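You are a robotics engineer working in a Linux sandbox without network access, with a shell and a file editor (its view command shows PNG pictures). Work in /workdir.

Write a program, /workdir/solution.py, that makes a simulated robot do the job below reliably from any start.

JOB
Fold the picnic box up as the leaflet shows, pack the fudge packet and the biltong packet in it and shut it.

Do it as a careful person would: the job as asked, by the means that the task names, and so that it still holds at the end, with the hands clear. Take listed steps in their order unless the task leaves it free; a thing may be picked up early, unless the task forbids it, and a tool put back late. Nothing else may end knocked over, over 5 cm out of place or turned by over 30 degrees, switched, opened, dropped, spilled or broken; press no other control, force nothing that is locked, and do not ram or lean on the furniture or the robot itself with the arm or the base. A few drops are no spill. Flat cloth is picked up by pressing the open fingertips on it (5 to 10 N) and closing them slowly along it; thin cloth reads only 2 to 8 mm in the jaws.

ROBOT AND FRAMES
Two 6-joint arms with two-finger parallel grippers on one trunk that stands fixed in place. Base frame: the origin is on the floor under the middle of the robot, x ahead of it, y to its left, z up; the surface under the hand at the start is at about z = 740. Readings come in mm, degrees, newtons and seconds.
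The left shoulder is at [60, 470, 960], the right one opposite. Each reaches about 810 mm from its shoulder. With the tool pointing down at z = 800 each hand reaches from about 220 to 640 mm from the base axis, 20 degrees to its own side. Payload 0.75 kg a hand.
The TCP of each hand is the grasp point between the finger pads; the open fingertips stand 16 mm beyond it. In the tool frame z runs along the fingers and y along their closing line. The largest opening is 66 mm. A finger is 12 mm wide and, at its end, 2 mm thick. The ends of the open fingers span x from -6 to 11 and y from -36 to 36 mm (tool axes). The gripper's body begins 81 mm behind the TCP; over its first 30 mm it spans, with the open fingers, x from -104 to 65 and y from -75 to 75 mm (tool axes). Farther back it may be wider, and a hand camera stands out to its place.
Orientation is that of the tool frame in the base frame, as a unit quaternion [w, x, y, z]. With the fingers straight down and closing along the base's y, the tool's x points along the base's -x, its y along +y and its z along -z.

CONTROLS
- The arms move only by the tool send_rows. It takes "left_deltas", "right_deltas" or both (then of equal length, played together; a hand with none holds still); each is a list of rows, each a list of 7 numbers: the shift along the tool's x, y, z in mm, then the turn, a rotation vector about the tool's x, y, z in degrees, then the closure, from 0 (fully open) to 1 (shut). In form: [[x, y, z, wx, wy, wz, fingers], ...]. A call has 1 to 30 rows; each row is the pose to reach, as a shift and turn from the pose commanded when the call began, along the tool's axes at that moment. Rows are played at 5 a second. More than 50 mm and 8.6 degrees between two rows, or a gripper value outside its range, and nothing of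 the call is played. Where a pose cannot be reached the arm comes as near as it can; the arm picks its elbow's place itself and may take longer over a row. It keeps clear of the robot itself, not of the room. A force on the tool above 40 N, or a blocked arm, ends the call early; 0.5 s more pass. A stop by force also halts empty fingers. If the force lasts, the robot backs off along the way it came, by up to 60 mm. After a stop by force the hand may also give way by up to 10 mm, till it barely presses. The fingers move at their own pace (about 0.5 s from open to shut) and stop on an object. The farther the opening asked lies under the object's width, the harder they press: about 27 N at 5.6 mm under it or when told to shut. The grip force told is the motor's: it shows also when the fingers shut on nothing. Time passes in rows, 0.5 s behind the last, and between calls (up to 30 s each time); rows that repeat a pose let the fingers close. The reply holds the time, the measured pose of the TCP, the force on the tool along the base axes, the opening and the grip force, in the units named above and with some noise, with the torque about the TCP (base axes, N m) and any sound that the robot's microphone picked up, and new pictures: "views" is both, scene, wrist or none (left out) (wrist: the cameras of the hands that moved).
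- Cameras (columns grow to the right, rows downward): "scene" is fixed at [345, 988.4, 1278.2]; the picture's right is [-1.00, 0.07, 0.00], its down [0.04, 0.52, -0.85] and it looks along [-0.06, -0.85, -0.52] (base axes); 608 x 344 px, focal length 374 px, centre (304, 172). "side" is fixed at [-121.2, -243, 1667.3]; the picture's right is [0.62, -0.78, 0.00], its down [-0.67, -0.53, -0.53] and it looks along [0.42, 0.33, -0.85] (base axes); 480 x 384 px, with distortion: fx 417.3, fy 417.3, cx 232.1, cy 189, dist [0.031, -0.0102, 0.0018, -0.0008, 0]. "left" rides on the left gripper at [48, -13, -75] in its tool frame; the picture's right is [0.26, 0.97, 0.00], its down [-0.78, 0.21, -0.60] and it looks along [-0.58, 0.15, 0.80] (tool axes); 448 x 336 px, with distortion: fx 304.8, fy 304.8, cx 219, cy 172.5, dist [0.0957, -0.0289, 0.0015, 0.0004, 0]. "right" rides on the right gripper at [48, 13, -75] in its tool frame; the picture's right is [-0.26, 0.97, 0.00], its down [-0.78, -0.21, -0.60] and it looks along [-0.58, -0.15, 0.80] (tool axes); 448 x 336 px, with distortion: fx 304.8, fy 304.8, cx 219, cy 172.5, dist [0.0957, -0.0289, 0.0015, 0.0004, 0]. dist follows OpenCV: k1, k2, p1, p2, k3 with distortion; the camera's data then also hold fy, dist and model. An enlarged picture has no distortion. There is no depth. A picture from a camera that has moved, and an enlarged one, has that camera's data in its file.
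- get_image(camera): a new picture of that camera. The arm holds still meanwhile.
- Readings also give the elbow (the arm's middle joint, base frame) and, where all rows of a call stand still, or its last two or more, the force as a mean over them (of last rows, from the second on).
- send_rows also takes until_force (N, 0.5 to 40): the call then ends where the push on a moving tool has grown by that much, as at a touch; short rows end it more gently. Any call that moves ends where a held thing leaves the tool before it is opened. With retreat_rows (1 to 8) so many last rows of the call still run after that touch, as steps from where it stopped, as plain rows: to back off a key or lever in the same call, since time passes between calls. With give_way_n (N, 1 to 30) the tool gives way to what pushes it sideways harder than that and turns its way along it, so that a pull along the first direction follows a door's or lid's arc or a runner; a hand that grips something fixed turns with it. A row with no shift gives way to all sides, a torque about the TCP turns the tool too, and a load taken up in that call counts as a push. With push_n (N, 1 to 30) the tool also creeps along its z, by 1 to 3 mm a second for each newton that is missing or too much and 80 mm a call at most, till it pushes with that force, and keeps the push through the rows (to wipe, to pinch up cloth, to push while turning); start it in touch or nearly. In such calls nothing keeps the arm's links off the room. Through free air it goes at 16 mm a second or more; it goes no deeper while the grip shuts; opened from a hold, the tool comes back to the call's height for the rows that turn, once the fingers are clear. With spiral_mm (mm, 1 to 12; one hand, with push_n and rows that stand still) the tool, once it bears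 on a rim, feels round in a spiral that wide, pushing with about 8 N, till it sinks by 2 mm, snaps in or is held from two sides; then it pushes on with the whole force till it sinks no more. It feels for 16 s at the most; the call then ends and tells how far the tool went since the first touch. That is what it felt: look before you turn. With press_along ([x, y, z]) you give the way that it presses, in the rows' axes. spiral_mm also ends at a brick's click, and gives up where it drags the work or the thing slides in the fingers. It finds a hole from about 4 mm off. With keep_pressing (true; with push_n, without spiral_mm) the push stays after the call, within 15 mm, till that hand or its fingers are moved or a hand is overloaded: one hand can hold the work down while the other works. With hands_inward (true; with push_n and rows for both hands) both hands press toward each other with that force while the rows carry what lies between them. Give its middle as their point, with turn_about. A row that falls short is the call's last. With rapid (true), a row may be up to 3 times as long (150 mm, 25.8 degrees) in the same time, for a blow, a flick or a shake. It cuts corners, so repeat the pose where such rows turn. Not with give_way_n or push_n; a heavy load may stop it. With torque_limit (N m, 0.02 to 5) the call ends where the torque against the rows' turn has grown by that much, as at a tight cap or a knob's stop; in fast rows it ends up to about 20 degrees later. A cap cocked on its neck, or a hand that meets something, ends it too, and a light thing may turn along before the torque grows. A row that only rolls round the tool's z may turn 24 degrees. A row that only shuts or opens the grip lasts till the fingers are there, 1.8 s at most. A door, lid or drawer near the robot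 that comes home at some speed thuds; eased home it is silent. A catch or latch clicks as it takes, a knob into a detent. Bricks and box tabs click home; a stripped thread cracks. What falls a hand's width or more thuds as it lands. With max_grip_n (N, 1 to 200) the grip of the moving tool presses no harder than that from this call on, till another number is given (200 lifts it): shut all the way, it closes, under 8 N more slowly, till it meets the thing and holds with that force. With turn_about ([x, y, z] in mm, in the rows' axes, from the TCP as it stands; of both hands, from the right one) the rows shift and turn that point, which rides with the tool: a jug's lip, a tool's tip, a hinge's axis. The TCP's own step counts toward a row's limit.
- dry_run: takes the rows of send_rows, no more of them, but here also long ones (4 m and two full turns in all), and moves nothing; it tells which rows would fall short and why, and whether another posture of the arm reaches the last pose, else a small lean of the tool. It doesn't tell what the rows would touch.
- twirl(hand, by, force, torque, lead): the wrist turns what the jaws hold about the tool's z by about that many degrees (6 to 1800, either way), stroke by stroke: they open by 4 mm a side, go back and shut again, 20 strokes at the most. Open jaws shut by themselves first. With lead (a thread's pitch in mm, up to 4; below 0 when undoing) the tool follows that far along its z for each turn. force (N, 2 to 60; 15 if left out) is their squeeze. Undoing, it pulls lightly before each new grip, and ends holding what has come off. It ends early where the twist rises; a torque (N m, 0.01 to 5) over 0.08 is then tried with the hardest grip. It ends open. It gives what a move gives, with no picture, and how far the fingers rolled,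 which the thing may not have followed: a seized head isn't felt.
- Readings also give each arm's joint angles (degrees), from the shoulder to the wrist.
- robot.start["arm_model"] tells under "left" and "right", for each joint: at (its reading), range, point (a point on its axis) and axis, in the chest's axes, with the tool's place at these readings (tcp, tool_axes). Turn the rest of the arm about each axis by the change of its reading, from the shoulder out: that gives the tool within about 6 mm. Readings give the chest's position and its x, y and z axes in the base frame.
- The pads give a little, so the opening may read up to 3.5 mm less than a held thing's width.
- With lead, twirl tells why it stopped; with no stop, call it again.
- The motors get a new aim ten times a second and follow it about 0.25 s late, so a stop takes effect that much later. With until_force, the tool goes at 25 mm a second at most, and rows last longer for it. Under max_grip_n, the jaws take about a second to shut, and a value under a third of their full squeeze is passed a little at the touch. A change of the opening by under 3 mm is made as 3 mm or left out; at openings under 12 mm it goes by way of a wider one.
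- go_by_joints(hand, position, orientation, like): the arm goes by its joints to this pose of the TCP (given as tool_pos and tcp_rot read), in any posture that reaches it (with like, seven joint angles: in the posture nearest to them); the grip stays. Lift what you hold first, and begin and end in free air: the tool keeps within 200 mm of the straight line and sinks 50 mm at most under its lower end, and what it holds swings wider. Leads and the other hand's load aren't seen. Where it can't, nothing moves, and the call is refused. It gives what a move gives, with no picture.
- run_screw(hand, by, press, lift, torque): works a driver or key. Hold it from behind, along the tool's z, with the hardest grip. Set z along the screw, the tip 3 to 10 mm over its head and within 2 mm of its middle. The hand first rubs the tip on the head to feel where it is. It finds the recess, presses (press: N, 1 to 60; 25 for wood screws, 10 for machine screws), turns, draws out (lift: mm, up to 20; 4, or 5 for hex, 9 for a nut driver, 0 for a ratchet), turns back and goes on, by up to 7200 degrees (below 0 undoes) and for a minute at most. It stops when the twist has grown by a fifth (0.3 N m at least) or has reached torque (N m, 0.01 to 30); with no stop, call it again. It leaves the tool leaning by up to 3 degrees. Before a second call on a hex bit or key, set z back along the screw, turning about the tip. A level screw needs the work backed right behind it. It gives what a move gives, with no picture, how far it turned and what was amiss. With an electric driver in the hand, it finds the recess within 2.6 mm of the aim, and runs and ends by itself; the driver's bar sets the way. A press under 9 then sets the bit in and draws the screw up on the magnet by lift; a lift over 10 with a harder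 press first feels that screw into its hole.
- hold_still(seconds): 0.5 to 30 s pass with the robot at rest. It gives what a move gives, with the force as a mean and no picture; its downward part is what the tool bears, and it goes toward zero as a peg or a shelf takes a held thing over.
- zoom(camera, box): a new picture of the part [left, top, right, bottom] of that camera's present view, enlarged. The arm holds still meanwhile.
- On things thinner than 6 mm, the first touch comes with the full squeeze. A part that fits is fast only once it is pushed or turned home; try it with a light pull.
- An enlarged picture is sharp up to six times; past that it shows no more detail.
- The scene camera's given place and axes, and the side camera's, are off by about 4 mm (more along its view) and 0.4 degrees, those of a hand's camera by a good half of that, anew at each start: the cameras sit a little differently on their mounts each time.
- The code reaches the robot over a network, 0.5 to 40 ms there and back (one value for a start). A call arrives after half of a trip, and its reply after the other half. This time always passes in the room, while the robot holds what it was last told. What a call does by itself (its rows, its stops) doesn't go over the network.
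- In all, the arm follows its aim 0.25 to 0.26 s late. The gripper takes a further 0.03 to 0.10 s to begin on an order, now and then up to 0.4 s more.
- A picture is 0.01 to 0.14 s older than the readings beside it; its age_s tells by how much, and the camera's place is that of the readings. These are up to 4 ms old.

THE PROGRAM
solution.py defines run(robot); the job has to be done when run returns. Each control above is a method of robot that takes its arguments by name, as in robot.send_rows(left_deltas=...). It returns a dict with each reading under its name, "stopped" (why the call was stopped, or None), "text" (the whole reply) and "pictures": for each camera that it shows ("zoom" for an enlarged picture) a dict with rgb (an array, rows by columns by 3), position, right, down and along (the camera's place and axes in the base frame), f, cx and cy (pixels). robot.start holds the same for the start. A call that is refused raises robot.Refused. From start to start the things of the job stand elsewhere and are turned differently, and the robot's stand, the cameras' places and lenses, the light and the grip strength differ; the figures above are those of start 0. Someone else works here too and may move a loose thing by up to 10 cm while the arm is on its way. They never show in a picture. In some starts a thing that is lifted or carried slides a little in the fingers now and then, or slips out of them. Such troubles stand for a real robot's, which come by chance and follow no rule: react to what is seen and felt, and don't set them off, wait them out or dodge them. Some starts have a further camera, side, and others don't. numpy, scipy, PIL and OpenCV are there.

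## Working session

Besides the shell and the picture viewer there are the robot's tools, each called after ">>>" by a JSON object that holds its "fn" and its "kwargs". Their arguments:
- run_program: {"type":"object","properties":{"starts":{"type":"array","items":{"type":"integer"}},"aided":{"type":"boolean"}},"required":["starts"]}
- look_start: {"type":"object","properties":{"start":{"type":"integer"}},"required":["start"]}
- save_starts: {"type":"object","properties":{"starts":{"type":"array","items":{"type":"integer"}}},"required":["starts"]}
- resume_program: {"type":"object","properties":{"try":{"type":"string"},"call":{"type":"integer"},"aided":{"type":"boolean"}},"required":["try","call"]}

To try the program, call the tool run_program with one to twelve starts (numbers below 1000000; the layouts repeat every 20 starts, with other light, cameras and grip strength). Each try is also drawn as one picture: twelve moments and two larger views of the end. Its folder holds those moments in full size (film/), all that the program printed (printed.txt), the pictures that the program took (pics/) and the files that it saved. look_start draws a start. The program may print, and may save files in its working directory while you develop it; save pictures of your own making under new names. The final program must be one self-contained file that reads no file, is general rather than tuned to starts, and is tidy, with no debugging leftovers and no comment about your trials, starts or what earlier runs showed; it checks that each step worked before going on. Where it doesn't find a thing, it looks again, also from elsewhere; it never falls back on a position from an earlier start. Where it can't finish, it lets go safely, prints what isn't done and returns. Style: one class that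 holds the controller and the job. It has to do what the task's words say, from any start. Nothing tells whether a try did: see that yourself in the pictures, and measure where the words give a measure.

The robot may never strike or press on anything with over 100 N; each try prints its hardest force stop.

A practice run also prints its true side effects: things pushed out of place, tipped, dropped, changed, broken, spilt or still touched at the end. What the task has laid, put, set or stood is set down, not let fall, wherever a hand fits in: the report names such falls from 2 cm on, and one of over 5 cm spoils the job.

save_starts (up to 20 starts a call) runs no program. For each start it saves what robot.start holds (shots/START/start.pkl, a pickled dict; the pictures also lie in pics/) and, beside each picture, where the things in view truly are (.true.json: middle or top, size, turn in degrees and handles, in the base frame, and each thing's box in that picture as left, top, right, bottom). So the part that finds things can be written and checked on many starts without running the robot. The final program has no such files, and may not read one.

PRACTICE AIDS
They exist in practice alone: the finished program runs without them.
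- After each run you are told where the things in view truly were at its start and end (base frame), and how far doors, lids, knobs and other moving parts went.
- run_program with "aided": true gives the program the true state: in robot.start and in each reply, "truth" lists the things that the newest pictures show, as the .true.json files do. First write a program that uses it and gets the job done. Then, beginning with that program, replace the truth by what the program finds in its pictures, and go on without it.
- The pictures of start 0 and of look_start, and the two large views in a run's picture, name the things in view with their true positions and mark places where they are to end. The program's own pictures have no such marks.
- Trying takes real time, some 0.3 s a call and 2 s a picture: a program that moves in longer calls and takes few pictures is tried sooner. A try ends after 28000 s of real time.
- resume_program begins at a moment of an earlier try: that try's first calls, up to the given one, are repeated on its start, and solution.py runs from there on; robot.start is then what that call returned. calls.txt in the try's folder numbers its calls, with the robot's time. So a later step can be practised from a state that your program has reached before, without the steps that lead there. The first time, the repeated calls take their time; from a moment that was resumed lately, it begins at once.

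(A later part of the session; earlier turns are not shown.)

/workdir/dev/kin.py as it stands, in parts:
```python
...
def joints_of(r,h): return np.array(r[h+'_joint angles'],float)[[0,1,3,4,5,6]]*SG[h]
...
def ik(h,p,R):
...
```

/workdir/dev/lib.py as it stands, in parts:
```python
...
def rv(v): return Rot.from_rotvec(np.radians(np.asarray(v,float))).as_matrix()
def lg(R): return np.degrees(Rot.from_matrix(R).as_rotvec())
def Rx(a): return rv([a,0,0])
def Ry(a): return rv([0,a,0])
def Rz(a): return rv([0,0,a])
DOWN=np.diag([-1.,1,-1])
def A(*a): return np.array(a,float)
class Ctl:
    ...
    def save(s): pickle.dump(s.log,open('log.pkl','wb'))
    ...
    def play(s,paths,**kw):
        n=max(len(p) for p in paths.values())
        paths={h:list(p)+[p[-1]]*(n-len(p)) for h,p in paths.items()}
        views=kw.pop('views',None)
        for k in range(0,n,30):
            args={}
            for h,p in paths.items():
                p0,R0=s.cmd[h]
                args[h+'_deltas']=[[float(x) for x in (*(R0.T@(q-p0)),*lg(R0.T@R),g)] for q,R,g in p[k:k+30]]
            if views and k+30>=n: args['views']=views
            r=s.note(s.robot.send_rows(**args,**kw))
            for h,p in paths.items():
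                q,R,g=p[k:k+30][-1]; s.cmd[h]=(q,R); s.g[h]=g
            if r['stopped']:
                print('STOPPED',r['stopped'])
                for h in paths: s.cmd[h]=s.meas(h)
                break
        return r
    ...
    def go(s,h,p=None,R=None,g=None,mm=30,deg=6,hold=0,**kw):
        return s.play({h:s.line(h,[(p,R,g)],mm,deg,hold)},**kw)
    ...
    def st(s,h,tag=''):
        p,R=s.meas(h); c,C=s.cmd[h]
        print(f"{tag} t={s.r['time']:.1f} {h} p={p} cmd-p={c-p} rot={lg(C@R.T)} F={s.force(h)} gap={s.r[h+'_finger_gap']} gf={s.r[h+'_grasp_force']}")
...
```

```bash
cd /workdir; cat > dev/vis.py <<'E'
import cv2
TH=2.8
def mir(P): return [(-u,v) for u,v in P][::-1]
def flipv(P): return [(u,-v) for u,v in P][::-1]
_side=[(86.5,-88.3),(139.7,-88.3),(139.7,88.3),(86.5,88.3)]
_ear=[(89.5,88.2),(137.7,88.2),(137.7,128),(127.7,147.5),(89.5,147.5)]
_wing=[(82.2,151),(90,152.5),(99.5,158.5),(109,169),(118,183),(126.7,200),(126.7,293),(82.2,310.5)]
PAN={ # parent, hinge point, hinge axis, outline (ccw)
 'base':(None,(0,0),(1,0),[(-86.5,-91.5),(86.5,-91.5),(86.5,91.7),(-86.5,91.7)]),
 'right side':('base',(86.5,0),(0,-1),_side),
 'left side':('base',(-86.5,0),(0,1),mir(_side)),
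 'right back ear':('right side',(0,88.2),(1,0),_ear),
 'left back ear':('left side',(0,88.2),(1,0),mir(_ear)),
 'right front ear':('right side',(0,-88.2),(-1,0),flipv(_ear)),
 'left front ear':('left side',(0,-88.2),(-1,0),mir(flipv(_ear))),
 'front wall':('base',(0,-91.5),(-1,0),[(-88,-144.5),(88,-144.5),(88,-91.5),(-88,-91.5)]),
 'wall top':('front wall',(0,-144.5),(-1,0),[(-84,-151.3),(84,-151.3),(84,-144.5),(-84,-144.5)]),
 'inner wall':('wall top',(0,-151.3),(-1,0),[(-81.5,-202.5),(-66,-202.5),(-63.5,-205.3),(-32.5,-205.3),(-30,-202.5),(30,-202.5),(32.5,-205.3),(63.5,-205.3),(66,-202.5),(81.5,-202.5),(83.7,-151.3),(-83.7,-151.3)]),
 'back wall':('base',(0,91.7),(1,0),[(-86.5,91.7),(86.5,91.7),(86.5,144.7),(-86.5,144.7)]),
 'lid':('back wall',(0,144.7),(1,0),[(-82.2,144.7),(82.2,144.7),(82.2,318.1),(-82.2,318.1)]),
 'right lid wing':('lid',(82.2,0),(0,-1),_wing),
 'left lid wing':('lid',(-82.2,0),(0,1),mir(_wing)),
 'lid flap':('lid',(0,318.1),(1,0),[(-77.5,318.1),(77.5,318.1),(65.7,361.5),(-65.7,361.5)]),
}
def poses(ang):
    T={}
    for n,(par,p,a,_) in PAN.items():
        if par is None: T[n]=(np.eye(3),A(0,0,TH/2)); continue
        R0,t0=T[par]; R=rv(A(*a,0)*ang.get(n,0.)); o=A(*p,0)
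        T[n]=(R0@R,t0+R0@(o-R@o))
    return T
def project(cam,Pc):
    x=Pc[...,0]/Pc[...,2]; y=Pc[...,1]/Pc[...,2]
    if 'dist' in cam:
        k1,k2,p1,p2,k3=cam['dist']; r2=np.minimum(x*x+y*y,1.5); s=1+k1*r2+k2*r2*r2+k3*r2**3
        x,y=x*s+2*p1*x*y+p2*(r2+2*x*x),y*s+p1*(r2+2*y*y)+2*p2*x*y
    return np.stack([cam['cx']-.5+cam['f']*x,cam['cy']-.5+cam.get('fy',cam['f'])*y],-1)
def camRt(cam):
    M=np.stack([cam['right'],cam['down'],cam['along']],1); U,_,V=np.linalg.svd(M)
    return U@V,np.array(cam['position'],float)
def draw(cam,Rc,tc,ang,scale=2,img=None,col=(0,0,255)):
    if img is None: img=cv2.resize(cam['rgb'],None,fx=scale,fy=scale,interpolation=cv2.INTER_CUBIC)
    T=poses(ang)
    for n,(_,_,_,poly) in PAN.items():
        R,t=T[n]; P=np.c_[np.array(poly),np.full(len(poly),TH/2)]@R.T+t
        for a,b in zip(P,np.roll(P,-1,0)):
            Pc=(np.linspace(a,b,12)-tc)@Rc
            ok=(Pc[:,2]>10)&(np.hypot(Pc[:,0],Pc[:,1])<1.2*Pc[:,2])
            if ok.sum()>1: cv2.polylines(img,[((project(cam,Pc[ok])+.5)*scale*8-4).astype(np.int32)],False,col,1,cv2.LINE_AA,3)
    return img
def flat_samples(step=5):
    m=np.zeros((6200,3200),np.uint8); out=[]
    polys=[np.array(v[3],float) for v in PAN.values()]
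    def inside(p): return any(cv2.pointPolygonTest(P.astype('f'),(float(p[0]),float(p[1])),False)>=0 for P in polys)
    for P in polys:
        for a,b in zip(P,np.roll(P,-1,0)):
            L=np.linalg.norm(b-a)
            if L<8: continue
            d=(b-a)/L; n=A(d[1],-d[0])
            for s in np.arange(3,L-2.9,step):
                p=a+d*s
                if not inside(p+n*1) and not inside(p+n*7): out.append(np.r_[p,d,n])
    return np.array(out)
FS=flat_samples()
def fit_flat(cam,Rc,tc,sig_t=15.,sig_r=5.,verbose=False):
    rgb=cv2.GaussianBlur(cam['rgb'].astype('f'),(0,0),0.8)
    S=rgb.sum(2); F=(rgb[...,0]-rgb[...,1])/(S+40); hh,ww=S.shape
    R0,t0=Rc.copy(),tc.copy()
    P=np.c_[FS[:,:2],np.full(len(FS),TH)]; D=np.c_[FS[:,2:4],0*FS[:,0]]; N=np.c_[FS[:,4:6],0*FS[:,0]]
    for rng in (60,40,25,12,6,4,4):
        Pp=P.copy(); vis=((tc-P)*N).sum(1)>0; Pp[vis,2]=TH/2
        Pc=(Pp-tc)@Rc; ok=(Pc[:,2]>20)&(np.hypot(Pc[:,0],Pc[:,1])<1.0*Pc[:,2])
        Pp,Pc=Pp[ok],Pc[ok]; x=project(cam,Pc); d=project(cam,Pc+D[ok]@Rc)-x; d/=np.linalg.norm(d,axis=1)[:,None]
        n=np.c_[d[:,1],-d[:,0]]; n*=np.sign(((project(cam,Pc+N[ok]@Rc)-x)*n).sum(1))[:,None]
        s=np.arange(-rng-6,rng+6.1,.5); X=(x[:,None]+s[None,:,None]*n[:,None]).astype('f')
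        f=cv2.remap(F,X[...,0],X[...,1],cv2.INTER_LINEAR,borderValue=np.nan); br=cv2.remap(S,X[...,0],X[...,1],cv2.INTER_LINEAR,borderValue=0)
        g=f[:,9:-15]-f[:,15:-9]; wide=f[:,:-24]-f[:,24:]
        good=(br[:,:-24]>130)&(br[:,24:]>100)&(wide>0.05)&(f[:,:-24]<0.16)
        g=np.where(good&np.isfinite(g),g,0); k=(g*np.exp(-(s[12:-12]/rng/1.5)**2)).argmax(1); i=np.arange(len(k))
        sel=g[i,k]>0.02; e=s[12:-12][k]
        if sel.sum()<8: return Rc,tc,0,9,None
        Pp,n,tgt=Pp[sel],n[sel],(x+e[:,None]*n)[sel]
        for it in range(6):
            res=lambda R,t:((project(cam,(Pp-t)@R)-tgt)*n).sum(1)
            r=res(Rc,tc); J=np.stack([(res(Rc,tc+e*.01)-r)/.01 for e in np.eye(3)]+[(res(rv(e*.01)@Rc,tc)-r)/.01 for e in np.eye(3)],1)
            sc=max(0.7,rng/4/(1+it*.5)); w=1/(1+(r/sc)**2)**2/sc**2*0.3
            pr=np.r_[tc-t0,lg(Rc@R0.T)]; Wp=np.diag([1/sig_t**2]*3+[1/sig_r**2]*3)
            Hs=J.T@(J*w[:,None])+Wp; dx=-np.linalg.solve(Hs,J.T@(w*r)+Wp@pr)
            tc=tc+dx[:3]; Rc=rv(dx[3:])@Rc
    inl=np.abs(r)<1.5
    return Rc,tc,int(inl.sum()),float(np.sqrt(np.mean(r[inl]**2))) if inl.any() else 9,np.linalg.inv(Hs)
E
cat > dev/e3.py <<'E'
def run(robot):
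    c=Ctl(robot)
    b=c.truth['picnic box']; B=A(*b['centre']); B[2]=740
    rng=np.random.default_rng(1)
    rec=[]
    c.go('right',A(330,-300,1000),DOWN)
    for h,o,sg in (('left','right',1),('right','left',-1)):
        if h=='right': c.go('left',A(330,400,1000),DOWN)
        for k in range(14):
            p=A(rng.uniform(300,370),B[1]+rng.uniform(-50,200) if h=='left' else B[1]+rng.uniform(-170,-20),rng.uniform(830,900))
            R=Rx(-sg*rng.uniform(0,35))@Ry(rng.uniform(0,25))@Rz(rng.choice([-90,0,90])+rng.uniform(-20,20))@DOWN
            r=c.go(h,p,R,mm=20,deg=8,hold=2,views='wrist')
            r['cmd']=dict(c.cmd); r['hand']=h
            c.st(h)
            if k%2==0:
                for j in range(2):
                    d=rng.normal(size=3); d*=rng.choice([5,10,20])/np.linalg.norm(d)
                    r=c.go(h,c.cmd[h][0]+d,mm=4,hold=1); r['cmd']=dict(c.cmd); r['hand']=h
                    c.log[-1].update(cmd=r['cmd'],hand=h)
    c.save()
E
sed -i 's/s.cmd\[h\]=(q,R); s.g\[h\]=g/s.cmd[h]=(q,R); s.g[h]=g\n            s.log[-1].update(cmd=dict(s.cmd),hands=list(paths))/' dev/lib.py; cat dev/lib.py dev/e3.py > solution.py
```

```text
(no output)
```

>>> {"fn": "run_program", "kwargs": {"starts": [18,4,12], "aided": true}}

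```text
start 18: the program ran to its end; ended at 110 s after 58 calls; force stops 0; side effects: none; picture: runs/005_start18/film.png
truly, at the start (base frame, mm): picnic box middle [363.0, 75.0, 741.0], turned 3.0 degrees; fudge packet middle [327.0, -161.0, 751.0], turned 175.0 degrees; picnic box inside top [363.0, 77.0, 743.0], turned 3.0 degrees; biltong packet middle [460.0, -203.0, 751.0], turned 93.0 degrees; picnic box inner wall middle [373.0, -102.0, 741.0], turned to -0.0 degrees (shut 90.0, open 0.0); picnic box back wall middle [356.0, 193.0, 741.0], turned to -0.0 degrees (shut 90.0, open 0.0); picnic box left side middle [250.0, 68.0, 741.0], turned to 0.0 degrees (shut 90.0, open 0.0); picnic box wall top middle [372.0, -73.0, 741.0], turned to -0.0 degrees (shut 90.0, open 0.0); picnic box left back ear middle [243.0, 186.0, 741.0], turned to 0.0 degrees (shut 90.0, open 0.0); picnic box right side middle [476.0, 82.0, 741.0], turned to 0.0 degrees (shut 90.0, open 0.0); picnic box front wall middle [370.0, -43.0, 741.0], turned to -0.0 degrees (shut 90.0, open 0.0); picnic box right back ear middle [469.0, 199.0, 741.0], turned to 0.0 degrees (shut 90.0, open 0.0); picnic box left front ear middle [257.0, -49.0, 741.0], turned to -0.0 degrees (shut 90.0, open 0.0); soap mould leaflet middle [626.0, -126.0, 873.0], turned 90.0 degrees; picnic box right front ear middle [483.0, -36.0, 741.0], turned to -0.0 degrees (shut 90.0, open 0.0); picnic box lid middle [349.0, 306.0, 741.0], turned to 0.0 degrees (shut 90.0, open 0.0)
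truly, at the end (base frame, mm): picnic box middle [363.0, 75.0, 741.0], turned 3.0 degrees; fudge packet middle [333.0, -162.0, 751.0], turned 173.0 degrees; picnic box inside top [363.0, 77.0, 743.0], turned 3.0 degrees; biltong packet middle [460.0, -203.0, 751.0], turned 93.0 degrees; picnic box front wall middle [370.0, -43.0, 741.0], turned to -0.0 degrees (shut 90.0, open 0.0); picnic box left front ear middle [257.0, -49.0, 741.0], turned to -0.0 degrees (shut 90.0, open 0.0); picnic box wall top middle [372.0, -73.0, 741.0], turned to -0.0 degrees (shut 90.0, open 0.0); picnic box left side middle [250.0, 68.0, 741.0], turned to 0.0 degrees (shut 90.0, open 0.0); picnic box inner wall middle [373.0, -102.0, 741.0], turned to -0.0 degrees (shut 90.0, open 0.0); picnic box right front ear middle [483.0, -36.0, 741.0], turned to -0.0 degrees (shut 90.0, open 0.0); picnic box right side middle [476.0, 82.0, 741.0], turned to 0.0 degrees (shut 90.0, open 0.0); picnic box back wall middle [356.0, 193.0, 741.0], turned to -0.0 degrees (shut 90.0, open 0.0); picnic box left back ear middle [243.0, 186.0, 741.0], turned to 0.0 degrees (shut 90.0, open 0.0); picnic box right back ear middle [469.0, 199.0, 741.0], turned to 0.0 degrees (shut 90.0, open 0.0); picnic box lid middle [349.0, 306.0, 741.0], turned to 0.0 degrees (shut 90.0, open 0.0); picnic box left lid wing middle [246.0, 303.0, 741.0], turned to 0.0 degrees (shut 90.0, open 0.0)
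truly, parts that move: picnic box inner wall turns from 90 (shut) to 0 (open) degrees: -0 at the start, -0 to -0 on the way, -0 at the end; picnic box back wall turns from 90 (shut) to 0 (open) degrees: -0 at the start, -0 to -0 on the way, -0 at the end; picnic box left side turns from 90 (shut) to 0 (open) degrees: 0 at the start, 0 to 0 on the way, 0 at the end; picnic box wall top turns from 90 (shut) to 0 (open) degrees: -0 at the start, -0 to -0 on the way, -0 at the end; picnic box left back ear turns from 90 (shut) to 0 (open) degrees: 0 at the start, 0 to 0 on the way, 0 at the end; picnic box right side turns from 90 (shut) to 0 (open) degrees: 0 at the start, 0 to 0 on the way, 0 at the end; picnic box front wall turns from 90 (shut) to 0 (open) degrees: -0 at the start, -0 to -0 on the way, -0 at the end; picnic box right back ear turns from 90 (shut) to 0 (open) degrees: 0 at the start, 0 to 0 on the way, 0 at the end
4 -19.5   9.1] rot=[ -29.9  -86.6 -146.8] F=[ 3.1 -1.6 -0.8] gap=66.0 gf=0.1
 t=36.3 left p=[335.  212.3 885. ] cmd-p=[-17.8   4.8 -40.2] rot=[  3.  -52.6 -91.3] F=[ 0.2  0.1 -0.8] gap=66.0 gf=0.2
 t=44.1 left p=[485.5 224.2 809.9] cmd-p=[-156.  -172.7   64.4] rot=[  3.2 -53.8 -90.8] F=[-5.1  1.4  3.2] gap=66.0 gf=0.0
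 t=49.1 left p=[327.5 239.  907.9] cmd-p=[  2.7   2.8 -33.7] rot=[  3.7 -53.1 -90.7] F=[ 2.4 -0.1 -1.2] gap=66.0 gf=0.1
 t=53.9 left p=[425.5 204.2 847.2] cmd-p=[-116.5  -85.1   12.3] rot=[  3.3 -53.1 -90.1] F=[-3.1  1.   0.8] gap=66.0 gf=0.0
 t=54.7 left p=[425.7 204.8 846. ] cmd-p=[-66.9   1.8   9.6] rot=[32.1 34.  44.3] F=[ 1.5 -0.5 -0.9] gap=66.0 gf=0.1
 t=57.8 left p=[427.6 203.8 844.9] cmd-p=[-74.5 -29.6  49.3] rot=[  -4.3  -68.9 -109.8] F=[ 1.5 -0.7  0.7] gap=66.0 gf=0.1
 t=64.9 right p=[332.5 -67.3 840.9] cmd-p=[ 1.7  4.2 -1.6] rot=[0.2 0.5 0.3] F=[-3.6 -3.8  0. ] gap=66.0 gf=0.0
 t=71.5 right p=[353.  -68.  846.3] cmd-p=[-1.6  1.2 11.2] rot=[ 18.5 -11.1  50.3] F=[-3.8 -4.3  0.1] gap=66.0 gf=0.1
 t=72.3 right p=[355.3 -65.9 847.2] cmd-p=[12.9 64.7 31.4] rot=[ 27.1 -31.   69. ] F=[-5.  -4.3  1. ] gap=66.0 gf=0.0
 t=75.7 right p=[358.8 -57.1 844. ] cmd-p=[-23.5 -35.4  20.6] rot=[ 48.  -63.1 144.4] F=[-3.6 -4.4  0. ] gap=66.0 gf=0.0
 t=76.9 right p=[363.8 -62.3 838.1] cmd-p=[-32.8  -1.3  55.3] rot=[ 37.5 -31.8 136.4] F=[ 3.   2.7 -0.4] gap=66.0 gf=0.1
 t=82.9 right p=[355.4 -73.5 807.3] cmd-p=[-24.1  34.3  56.1] rot=[ 37.1 -32.5 135.9] F=[-3.8 -3.3  1.2] gap=66.0 gf=0.1
 t=84.7 right p=[ 389.8 -116.6  777.1] cmd-p=[-62.7 140.3  95.3] rot=[ 37.8 -32.8 136.2] F=[1.2 3.7 3.3] gap=66.0 gf=0.1
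 t=90.3 right p=[316.1 -43.1 816.7] cmd-p=[ 26.7 -46.8  26.4] rot=[ 37.6 -32.1 137. ] F=[-2.5 -3.5 -0.6] gap=66.0 gf=0.1
 t=91.5 right p=[313.9 -46.3 814.9] cmd-p=[ 52.7 -25.5  50.8] rot=[ -35.    19.6 -141.4] F=[ 2.1  3.9 -2.1] gap=66.0 gf=0.0
 t=94.5 right p=[310.5 -46.5 820.6] cmd-p=[45.3 52.2 68.6] rot=[  -4.2   45.6 -138.3] F=[-2.8 -4.   1.4] gap=66.0 gf=0.1
 t=96.5 right p=[382.3   3.2 840.7] cmd-p=[-57.1 -84.2  31.3] rot=[  -5.1   44.5 -138.6] F=[-3.3 -2.2  0.6] gap=66.0 gf=0.1
 t=103.9 right p=[399.1  29.5 819.6] cmd-p=[ -72.1 -121.5   16.1] rot=[  -4.6   45.5 -138.2] F=[-2.9 -4.9  1.6] gap=66.0 gf=0.0
 t=105.7 right p=[347.3  22.  801.9] cmd-p=[ 14.6 -69.5  29.6] rot=[  -4.2   45.2 -137.4] F=[-2.7 -5.7  0. ] gap=66.0 gf=0.0
 t=110.3 right p=[316.8 -10.8 776.4] cmd-p=[48.1  9.1 61.8] rot=[  -4.3   44.4 -138.3] F=[ 2.   3.5 -1.8] gap=66.0 gf=0.1

start 4: the program ran to its end; ended at 112 s after 58 calls; force stops 0; side effects: none; picture: runs/005_start4/film.png
truly, at the start (base frame, mm): picnic box middle [372.0, 127.0, 741.0], turned -5.0 degrees; fudge packet middle [306.0, -151.0, 751.0], turned -95.0 degrees; picnic box inside top [372.0, 128.0, 743.0], turned -5.0 degrees; biltong packet middle [425.0, -211.0, 751.0], turned 67.0 degrees; picnic box right side middle [485.0, 117.0, 741.0], turned to 0.0 degrees (shut 90.0, open 0.0); picnic box back wall middle [383.0, 245.0, 741.0], turned to -0.0 degrees (shut 90.0, open 0.0); picnic box left side middle [259.0, 137.0, 741.0], turned to 0.0 degrees (shut 90.0, open 0.0); picnic box front wall middle [361.0, 9.0, 741.0], turned to -0.0 degrees (shut 90.0, open 0.0); picnic box right back ear middle [495.0, 234.0, 741.0], turned to 0.0 degrees (shut 90.0, open 0.0); picnic box left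 back ear middle [270.0, 254.0, 741.0], turned to 0.0 degrees (shut 90.0, open 0.0); picnic box wall top middle [359.0, -21.0, 741.0], turned to -0.0 degrees (shut 90.0, open 0.0); picnic box right front ear middle [474.0, 0.0, 741.0], turned to -0.0 degrees (shut 90.0, open 0.0); picnic box left front ear middle [249.0, 20.0, 741.0], turned to -0.0 degrees (shut 90.0, open 0.0); picnic box inner wall middle [356.0, -50.0, 741.0], turned to -0.0 degrees (shut 90.0, open 0.0); picnic box lid middle [393.0, 357.0, 741.0], turned to 0.0 degrees (shut 90.0, open 0.0); picnic box right lid wing middle [496.0, 351.0, 741.0], turned to 0.0 degrees (shut 90.0, open 0.0)
truly, at the end (base frame, mm): picnic box middle [377.0, 122.0, 742.0], turned -4.0 degrees; fudge packet middle [306.0, -151.0, 751.0], turned -95.0 degrees; picnic box inside top [377.0, 124.0, 743.0], turned -4.0 degrees; biltong packet middle [425.0, -211.0, 751.0], turned 67.0 degrees; picnic box front wall middle [368.0, 4.0, 742.0], turned to 0.0 degrees (shut 90.0, open 0.0); picnic box left front ear middle [255.0, 13.0, 742.0], turned to 0.0 degrees (shut 90.0, open 0.0); picnic box wall top middle [366.0, -26.0, 742.0], turned to -0.1 degrees (shut 90.0, open 0.0); picnic box left side middle [264.0, 131.0, 742.0], turned to 0.0 degrees (shut 90.0, open 0.0); picnic box inner wall middle [363.0, -55.0, 742.0], turned to 0.1 degrees (shut 90.0, open 0.0); picnic box right front ear middle [481.0, -4.0, 742.0], turned to 0.0 degrees (shut 90.0, open 0.0); picnic box right side middle [490.0, 114.0, 742.0], turned to 0.0 degrees (shut 90.0, open 0.0); picnic box back wall middle [386.0, 240.0, 741.0], turned to 0.0 degrees (shut 90.0, open 0.0); picnic box left back ear middle [273.0, 248.0, 742.0],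 turned to 0.0 degrees (shut 90.0, open 0.0); picnic box right back ear middle [498.0, 231.0, 742.0], turned to 0.0 degrees (shut 90.0, open 0.0); picnic box lid middle [394.0, 353.0, 741.0], turned to 0.0 degrees (shut 90.0, open 0.0); picnic box left lid wing middle [292.0, 364.0, 742.0], turned to 0.0 degrees (shut 90.0, open 0.0)
truly, parts that move: picnic box right side turns from 90 (shut) to 0 (open) degrees: 0 at the start, 0 to 0 on the way, 0 at the end; picnic box back wall turns from 90 (shut) to 0 (open) degrees: -0 at the start, -0 to -0 on the way, 0 at the end; picnic box left side turns from 90 (shut) to 0 (open) degrees: 0 at the start, 0 to 0 on the way, 0 at the end; picnic box front wall turns from 90 (shut) to 0 (open) degrees: -0 at the start, -0 to -0 on the way, 0 at the end; picnic box right back ear turns from 90 (shut) to 0 (open) degrees: 0 at the start, 0 to 0 on the way, 0 at the end; picnic box left back ear turns from 90 (shut) to 0 (open) degrees: 0 at the start, 0 to 0 on the way, 0 at the end; picnic box wall top turns from 90 (shut) to 0 (open) degrees: -0 at the start, -0.1 to -0 on the way, -0.1 at the end; picnic box right front ear turns from 90 (shut) to 0 (open) degrees: -0 at the start, -0 to -0 on the way, 0 at the end
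=[-33.9 -22.9   6.6] rot=[ -30.6  -89.5 -152.3] F=[ 3.4 -0.7 -0.5] gap=66.0 gf=0.0
 t=36.7 left p=[335.3 268.1 887.7] cmd-p=[-18.1   1.  -42.9] rot=[  2.8 -53.4 -95.8] F=[ 2.9 -0.1 -2.8] gap=66.0 gf=0.1
 t=44.3 left p=[478.2 292.9 802.4] cmd-p=[-148.7 -189.4   71.9] rot=[  2.6 -55.2 -96.4] F=[-3.2 -0.6  0.3] gap=66.0 gf=0.2
 t=49.3 left p=[325.7 293.2 904.6] cmd-p=[  4.5   0.6 -30.4] rot=[  3.  -54.4 -96.6] F=[ 2.  -0.3 -2. ] gap=66.0 gf=0.0
 t=54.1 left p=[421.9 268.  839.7] cmd-p=[-112.9  -96.9   19.8] rot=[  2.7 -54.4 -95.7] F=[-4.7  0.6  1.3] gap=66.0 gf=0.1
 t=55.1 left p=[421.1 268.4 838.4] cmd-p=[-62.3  -9.8  17.2] rot=[30.2 31.8 37.1] F=[ 2.  -0.4  0.2] gap=66.0 gf=0.1
 t=58.1 left p=[422.1 268.  835.8] cmd-p=[-69.  -41.8  58.4] rot=[  -5.2  -71.7 -116.8] F=[-2.3  0.   1.2] gap=66.0 gf=0.1
 t=65.6 right p=[336.8 -11.8 839.7] cmd-p=[-2.6  0.7 -0.4] rot=[0.4 0.  0.7] F=[-2.7 -4.3  0.5] gap=66.0 gf=0.0
 t=72.5 right p=[352.8 -16.5 849. ] cmd-p=[-1.4  1.7  8.5] rot=[16.1 -9.8 43.5] F=[-4.9 -5.5  0.3] gap=66.0 gf=0.1
 t=73.2 right p=[355.5 -13.4 848.9] cmd-p=[12.7 64.2 29.7] rot=[ 25.9 -29.3  61.9] F=[-5.6 -5.4  0.3] gap=66.0 gf=0.1
 t=76.7 right p=[357.   -1.6 840.8] cmd-p=[-21.7 -38.9  23.8] rot=[ 47.8 -60.5 136.7] F=[ 4.3  5.4 -0.6] gap=66.0 gf=0.1
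 t=78.6 right p=[376.1 -24.7 831.1] cmd-p=[-45.1  13.1  62.3] rot=[ 46.1 -52.2 135. ] F=[ 5.1  3.2 -2.1] gap=66.0 gf=0.0
 t=84.7 right p=[361.  -26.8 805.9] cmd-p=[-29.7  39.6  57.5] rot=[ 44.7 -52.6 134.6] F=[-5.4 -4.   1.7] gap=66.0 gf=0.1
 t=86.4 right p=[382.9 -62.6 764.6] cmd-p=[-55.8 138.3 107.8] rot=[ 45.  -53.2 133.7] F=[2.  4.5 4. ] gap=66.0 gf=0.0
 t=92.0 right p=[331.5   3.3 827.5] cmd-p=[ 11.3 -41.2  15.6] rot=[ 45.2 -52.5 135.8] F=[-2.3 -3.5  0.3] gap=66.0 gf=0.1
 t=93.2 right p=[328.9   3.  826.4] cmd-p=[ 37.7 -22.8  39.3] rot=[ -49.2   28.5 -127.6] F=[ 5.   6.  -1.7] gap=66.0 gf=0.0
 t=96.2 right p=[326.5   4.3 832.5] cmd-p=[29.3 53.4 56.7] rot=[ -17.9   50.1 -123.3] F=[-3.9 -4.   1.9] gap=66.0 gf=0.1
 t=98.2 right p=[410.1  35.1 842.9] cmd-p=[-84.9 -64.1  29.1] rot=[ -18.8   49.1 -123.7] F=[-3.4 -2.8 -0.6] gap=66.0 gf=0.1
 t=105.6 right p=[426.   64.2 826.8] cmd-p=[ -99.  -104.2    8.9] rot=[ -18.    50.  -123.3] F=[-4.2 -6.5 -0.3] gap=66.0 gf=0.1
 t=107.4 right p=[370.5  68.4 817.2] cmd-p=[ -8.6 -63.9  14.3] rot=[ -17.9   49.9 -122.9] F=[-5.3 -6.9  0.6] gap=66.0 gf=0.0
 t=112.0 right p=[332.   42.8 793.7] cmd-p=[32.9  7.5 44.5] rot=[ -18.2   48.9 -123.6] F=[ 3.8  4.9 -1.8] gap=66.0 gf=0.1

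start 12: the program ran to its end; ended at 111 s after 58 calls; force stops 0; side effects: none; picture: runs/005_start12/film.png
truly, at the start (base frame, mm): picnic box middle [375.0, 124.0, 741.0], turned 8.0 degrees; fudge packet middle [304.0, -193.0, 751.0], turned -94.0 degrees; picnic box inside top [375.0, 126.0, 743.0], turned 8.0 degrees; biltong packet middle [424.0, -258.0, 751.0], turned 177.0 degrees; picnic box left side middle [263.0, 109.0, 741.0], turned to 0.0 degrees (shut 90.0, open 0.0); picnic box front wall middle [391.0, 7.0, 741.0], turned to -0.0 degrees (shut 90.0, open 0.0); picnic box left front ear middle [279.0, -7.0, 741.0], turned to -0.0 degrees (shut 90.0, open 0.0); picnic box wall top middle [395.0, -22.0, 741.0], turned to -0.0 degrees (shut 90.0, open 0.0); picnic box inner wall middle [399.0, -52.0, 741.0], turned to -0.0 degrees (shut 90.0, open 0.0); picnic box right side middle [487.0, 140.0, 741.0], turned to 0.0 degrees (shut 90.0, open 0.0); picnic box back wall middle [359.0, 242.0, 741.0], turned to -0.0 degrees (shut 90.0, open 0.0); picnic box right front ear middle [503.0, 23.0, 741.0], turned to -0.0 degrees (shut 90.0, open 0.0); picnic box left back ear middle [247.0, 225.0, 741.0], turned to 0.0 degrees (shut 90.0, open 0.0); picnic box right back ear middle [471.0, 256.0, 741.0], turned to 0.0 degrees (shut 90.0, open 0.0); picnic box lid middle [344.0, 354.0, 741.0], turned to 0.0 degrees (shut 90.0, open 0.0); soap mould leaflet middle [676.0, -126.0, 873.0], turned 90.0 degrees
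truly, at the end (base frame, mm): picnic box middle [378.0, 124.0, 742.0], turned 8.0 degrees; fudge packet middle [304.0, -193.0, 751.0], turned -94.0 degrees; picnic box inside top [377.0, 126.0, 743.0], turned 8.0 degrees; biltong packet middle [424.0, -258.0, 751.0], turned 177.0 degrees; picnic box front wall middle [395.0, 7.0, 742.0], turned to 0.0 degrees (shut 90.0, open 0.0); picnic box left front ear middle [283.0, -9.0, 742.0], turned to 0.0 degrees (shut 90.0, open 0.0); picnic box wall top middle [399.0, -22.0, 742.0], turned to -0.0 degrees (shut 90.0, open 0.0); picnic box left side middle [266.0, 108.0, 742.0], turned to 0.0 degrees (shut 90.0, open 0.0); picnic box inner wall middle [403.0, -52.0, 741.0], turned to 0.0 degrees (shut 90.0, open 0.0); picnic box right front ear middle [506.0, 24.0, 742.0], turned to 0.0 degrees (shut 90.0, open 0.0); picnic box right side middle [490.0, 141.0, 742.0], turned to 0.0 degrees (shut 90.0, open 0.0); picnic box back wall middle [361.0, 241.0, 742.0], turned to -0.0 degrees (shut 90.0, open 0.0); picnic box left back ear middle [249.0, 224.0, 742.0], turned to 0.0 degrees (shut 90.0, open 0.0); picnic box right back ear middle [472.0, 257.0, 742.0], turned to 0.0 degrees (shut 90.0, open 0.0); picnic box lid middle [344.0, 353.0, 741.0], turned to 0.0 degrees (shut 90.0, open 0.0); picnic box right lid wing middle [445.0, 371.0, 742.0], turned to 0.0 degrees (shut 90.0, open 0.0)
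truly, parts that move: picnic box left side turns from 90 (shut) to 0 (open) degrees: 0 at the start, 0 to 0 on the way, 0 at the end; picnic box front wall turns from 90 (shut) to 0 (open) degrees: -0 at the start, -0 to -0 on the way, 0 at the end; picnic box left front ear turns from 90 (shut) to 0 (open) degrees: -0 at the start, -0 to -0 on the way, 0 at the end; picnic box wall top turns from 90 (shut) to 0 (open) degrees: -0 at the start, -0 to -0 on the way, -0 at the end; picnic box inner wall turns from 90 (shut) to 0 (open) degrees: -0 at the start, -0 to -0 on the way, 0 at the end; picnic box right side turns from 90 (shut) to 0 (open) degrees: 0 at the start, 0 to 0 on the way, 0 at the end; picnic box back wall turns from 90 (shut) to 0 (open) degrees: -0 at the start, -0 to -0 on the way, -0 at the end; picnic box right front ear turns from 90 (shut) to 0 (open) degrees: -0 at the start, -0 to -0 on the way, 0 at the end
=[-34.7 -23.4   7.3] rot=[ -31.   -89.8 -152.3] F=[ 3.9 -0.8 -1.3] gap=66.0 gf=0.0
 t=36.1 left p=[335.7 265.7 886.3] cmd-p=[-18.5   0.4 -41.5] rot=[  2.7 -53.8 -96. ] F=[ 3.4  0.6 -2.1] gap=66.0 gf=0.0
 t=43.7 left p=[479.  289.9 801.5] cmd-p=[-149.5 -189.4   72.8] rot=[  2.5 -55.4 -96.5] F=[-3.8  0.1  2.1] gap=66.0 gf=0.2
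 t=48.6 left p=[325.5 288.4 906.2] cmd-p=[  4.7   2.4 -32. ] rot=[  3.3 -54.8 -96. ] F=[ 1.1 -1.1 -0.6] gap=66.0 gf=0.1
 t=53.4 left p=[423.4 264.4 838.6] cmd-p=[-114.4  -96.3   20.9] rot=[  2.8 -54.6 -95.8] F=[-2.8  0.   0.8] gap=66.0 gf=0.1
 t=54.3 left p=[421.5 265.4 836.2] cmd-p=[-62.7  -9.8  19.4] rot=[30.3 32.  37.7] F=[ 2.3 -0.8 -1.5] gap=66.0 gf=0.0
 t=57.3 left p=[423.4 264.5 836.7] cmd-p=[-70.3 -41.3  57.5] rot=[  -4.5  -71.4 -116.1] F=[-0.1 -0.5  0.4] gap=66.0 gf=0.0
 t=64.8 right p=[337.  -17.2 839. ] cmd-p=[-2.8  3.1  0.3] rot=[0.5 0.6 0.8] F=[-4.4 -4.3 -0.1] gap=66.0 gf=0.0
 t=71.5 right p=[354.6 -19.5 847.6] cmd-p=[-3.2  1.7  9.9] rot=[17.7 -9.9 46.8] F=[-4.4 -4.   1.6] gap=66.0 gf=0.2
 t=72.3 right p=[357.  -15.8 848.1] cmd-p=[11.2 63.6 30.5] rot=[ 26.4 -29.5  65.3] F=[-4.8 -4.   1.1] gap=66.0 gf=0.2
 t=75.7 right p=[358.7  -6.7 844.4] cmd-p=[-23.4 -36.8  20.2] rot=[ 47.6 -60.8 140.4] F=[-1.9 -1.3  0.7] gap=66.0 gf=0.1
 t=77.7 right p=[376.2 -28.3 829. ] cmd-p=[-45.2  13.7  64.4] rot=[ 47.3 -51.2 137.8] F=[ 5.8  5.  -2.2] gap=66.0 gf=0.0
 t=83.6 right p=[361.2 -28.6 805.7] cmd-p=[-29.9  38.4  57.7] rot=[ 44.5 -52.2 135.2] F=[-2.8 -1.7  0.5] gap=66.0 gf=0.0
 t=85.4 right p=[382.4 -67.9 762. ] cmd-p=[-55.3 140.6 110.4] rot=[ 44.9 -52.2 134.5] F=[2.  4.2 3.3] gap=65.8 gf=0.0
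 t=91.0 right p=[332.8   2.8 830.1] cmd-p=[ 10.  -43.7  13. ] rot=[ 44.8 -52.1 136.3] F=[-0.3 -1.   0.3] gap=66.0 gf=0.2
 t=92.1 right p=[327.5  -0.9 822.9] cmd-p=[ 39.1 -21.9  42.8] rot=[ -48.3   27.2 -124.6] F=[ 3.   4.9 -0.5] gap=66.0 gf=0.0
 t=95.1 right p=[325.2   0.8 830.4] cmd-p=[30.6 53.9 58.8] rot=[ -16.2   48.3 -121.3] F=[-4.  -2.8  0.7] gap=66.0 gf=0.1
 t=97.0 right p=[410.3  34.4 842.2] cmd-p=[-85.1 -66.4  29.8] rot=[ -18.1   49.4 -122.8] F=[-1.  -1.2  1.1] gap=66.0 gf=0.1
 t=104.6 right p=[425.6  61.9 824.8] cmd-p=[ -98.6 -104.9   10.9] rot=[ -17.6   49.8 -123.1] F=[-3.5 -3.4  1.2] gap=66.0 gf=0.0
 t=106.3 right p=[368.9  65.2 815.9] cmd-p=[ -7.  -63.7  15.6] rot=[ -17.1   49.8 -123.1] F=[-4.7 -6.1  1.2] gap=66.0 gf=0.1
 t=110.9 right p=[330.3  40.8 789.6] cmd-p=[34.6  6.5 48.6] rot=[ -17.5   48.5 -123.6] F=[ 2.6  3.5 -2.4] gap=66.0 gf=0.1
```

```bash
cd /workdir; cat > dev/t.py <<'E'
exec(open('dev/lib.py').read()); exec(open('dev/kin.py').read())
import re
L=pickle.load(open(f'runs/005_start18/log.pkl','rb'))
seen=0
for i,r in enumerate(L):
    if 'cmd' not in r: continue
    h=r['hands'][0]
    extra=[l for l in r['text'].split('\n') if not re.match(r'(time|left_|right_|chest|left joints|right joints)',l)]
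    ks=[k for k in r if not re.match(r'(time|left_t|left_f|left_g|left_e|left_j|right_[tfgej]|chest|left joints|right joints|text|cmd|hand|truth|pictures|stopped)',k)]
    q=ik(h,*r['cmd'][h])
    if i<16 or ks: print(i,r['time'],h,joints_of(r,h),q, [e[:330] for e in extra if not e.startswith(('truth','pic'))],ks)
    if i>40: break
E
python3 dev/t.py
```

```text
1 1.4 right [ 32.2  -5.9 108.5   0.1  77.5  32.1] [ 32.2  -6.4 108.9   0.   77.5  32.2] [] []
2 5.1 left [-18.7  12.9 126.7 -49.2  48.4 -82.9] [-18.1  13.5 127.1 -48.4  48.3 -82.8] [] ['left_mean force', 'right_mean force']
3 6.5 left [-17.6  13.3 126.2 -48.3  49.4 -82.9] [-16.8  13.7 125.7 -47.1  49.7 -83.4] [] []
4 7.8 left [-16.2  14.5 126.2 -48.7  49.1 -80.7] [-15.8  14.7 126.2 -47.7  49.1 -81.2] [] []
5 10.1 left [ -45.3   20.4  107.7  -19.    46.7 -112.8] [ -45.4   20.8  107.7  -18.8   46.6 -112.9] [] ['left_mean force', 'right_mean force']
6 15.5 left [-36.1  32.2  90.9 -45.6  66.9  82.3] [-36.   32.6  90.9 -45.5  66.8  82.5] [] ['left_mean force', 'right_mean force']
7 17.2 left [-36.1  30.2  94.9 -46.2  66.   83.1] [-36.4  28.9  95.7 -46.   65.8  83.1] [] []
8 18.6 left [-36.1  30.4  93.2 -46.1  66.5  83.1] [-36.2  30.6  93.  -45.6  66.6  82.5] [] []
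9 22.1 left [-50.4  32.9  80.5 -13.7  55.8 -49.2] [-50.8  33.2  80.1 -13.7  55.8 -49.6] [] ['left_mean force', 'right_mean force']
10 25.5 left [ -30.5   23.1  107.8  -41.    53.8 -100.3] [ -30.3   22.6  108.1  -40.7   53.6 -101.1] [] ['left_mean force', 'right_mean force']
11 26.9 left [ -30.2   21.5  109.   -41.    54.1 -100.4] [ -30.    20.8  109.3  -40.3   54.2 -101.3] [] []
12 28.2 left [ -30.4   21.5  107.7  -40.3   55.2 -102.5] [ -30.7   20.9  107.6  -39.7   55.1 -103.1] [] []
13 30.9 left [ -28.    14.6  115.9  -41.7   55.5 -175. ] [-24.6   5.2 125.2 -40.7  55.7 103.1] ['left hand out of reach, approached as far as the arm can: row 11 (row 11: joint 6 at its end (1 is at the shoulder); short by 4.0 mm and 7.0 degrees)'] ['left hand out of reach, approached as far as the arm can']
14 31.7 left [ -27.8   14.6  116.3  -42.3   55.3 -175.4] [-35.1   7.3 123.7 -41.   45.4 -10.4] ['left hand out of reach, approached as far as the arm can: row 1 (row 1: joint 6 at its end (1 is at the shoulder); short by 3.0 mm and 7.0 degrees)'] ['left hand out of reach, approached as far as the arm can']
15 32.9 left [ -27.6   14.6  117.2  -42.6   54.8 -175. ] [-35.6   7.8 122.7 -40.8  45.5 -11.1] [] []
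17 35.5 left [ -28.6    5.   127.3  -48.2   38.8 -173.1] [-30.5  13.6 113.5 -39.3  65.7 -10.4] [] ['left_mean force', 'right_mean force']
18 36.3 left [ -28.8    5.   127.3  -47.8   39.1 -175.3] [-30.7   9.5 129.5 -47.   36.2 -69.3] ['left hand out of reach, approached as far as the arm can: row 1 (row 1: joint 6 at its end (1 is at the shoulder); short by 4.0 mm and 5.0 degrees)'] ['left hand out of reach, approached as far as the arm can']
19 37.9 left [ -27.8    2.7  127.6  -47.    41.2 -175.4] [-28.4   6.2 130.3 -44.4  39.1 -70.5] ['left hand out of reach, approached as far as the arm can: row 5 (row 5: joint 6 at its end (1 is at the shoulder); short by 6.0 mm and 1.0 degrees)'] ['left hand out of reach, approached as far as the arm can']
21 44.1 left [-10.5  43.9  90.9 -63.6  66.6   7.3] [-48.5  35.2  76.6 -23.4  72.3  45.5] [] ['left_mean force', 'right_mean force']
22 49.1 left [ -21.2   -0.8  133.3  -58.5   44.2 -162.2] [-24.1   8.6 123.  -38.6  51.7 -74.4] [] ['left_mean force', 'right_mean force']
25 53.9 left [ -18.5   25.8  110.3  -62.9   50.  -171. ] [ -43.5   20.   107.3  -33.    49.9 -113.6] [] ['left_mean force', 'right_mean force']
26 54.7 left [ -18.5   25.8  110.5  -62.9   49.6 -175.5] [-32.4  18.4 108.4 -22.4  54.8  84. ] ['left hand out of reach, approached as far as the arm can: row 1 (row 1: joint 6 at its end (1 is at the shoulder); short by 2.0 mm and 3.0 degrees)'] ['left hand out of reach, approached as far as the arm can']
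29 57.8 left [ -18.5   26.1  110.5  -64.    49.1 -175.3] [-32.7  16.8 104.8 -31.4  60.3 -86.7] ['left hand out of reach, approached as far as the arm can: row 1 (row 1: joint 6 at its end (1 is at the shoulder); short by 2.0 mm and 7.0 degrees)'] ['left hand out of reach, approached as far as the arm can']
31 64.9 right [ 45.7  35.6  84.   28.5  65.  -71.3] [ 45.7  36.5  82.7  28.9  65.6 -71.4] [] ['left_mean force', 'right_mean force']
34 71.5 right [  44.4   42.4   70.2   24.6   78.7 -175.1] [ 46.1  41.   69.4  20.8  79.7 133.4] ['right hand out of reach, approached as far as the arm can: row 15 (row 15: joint 6 at its end (1 is at the shoulder); short by 1.0 mm and 8.0 degrees)'] ['right hand out of reach, approached as far as the arm can']
35 72.3 right [  44.9   42.9   68.8   23.5   79.2 -175. ] [ 50.5  40.1  66.2  19.3  65.7 114.9] ['right hand out of reach, approached as far as the arm can: row 1 (row 1: joint 6 at its end (1 is at the shoulder); short by 13.0 mm and 6.0 degrees)'] ['right hand out of reach, approached as far as the arm can']
38 75.7 right [  45.3   45.1   65.3   23.4   80.4 -175. ] [ 41.6  21.8 106.9  46.6  43.2  -3.1] ['right hand out of reach, approached as far as the arm can: row 1 (row 1: joint 6 at its end (1 is at the shoulder); short by 7.0 mm and 7.0 degrees)'] ['right hand out of reach, approached as far as the arm can']
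39 76.9 right [  41.1   45.1   69.6   33.2   77.9 -175.2] [53.7 33.2 73.5  6.6 77.4 61.5] ['right hand out of reach, approached as far as the arm can: row 3 (row 3: joint 6 at its end (1 is at the shoulder); short by 8.0 mm and 7.0 degrees)'] ['right hand out of reach, approached as far as the arm can']
```

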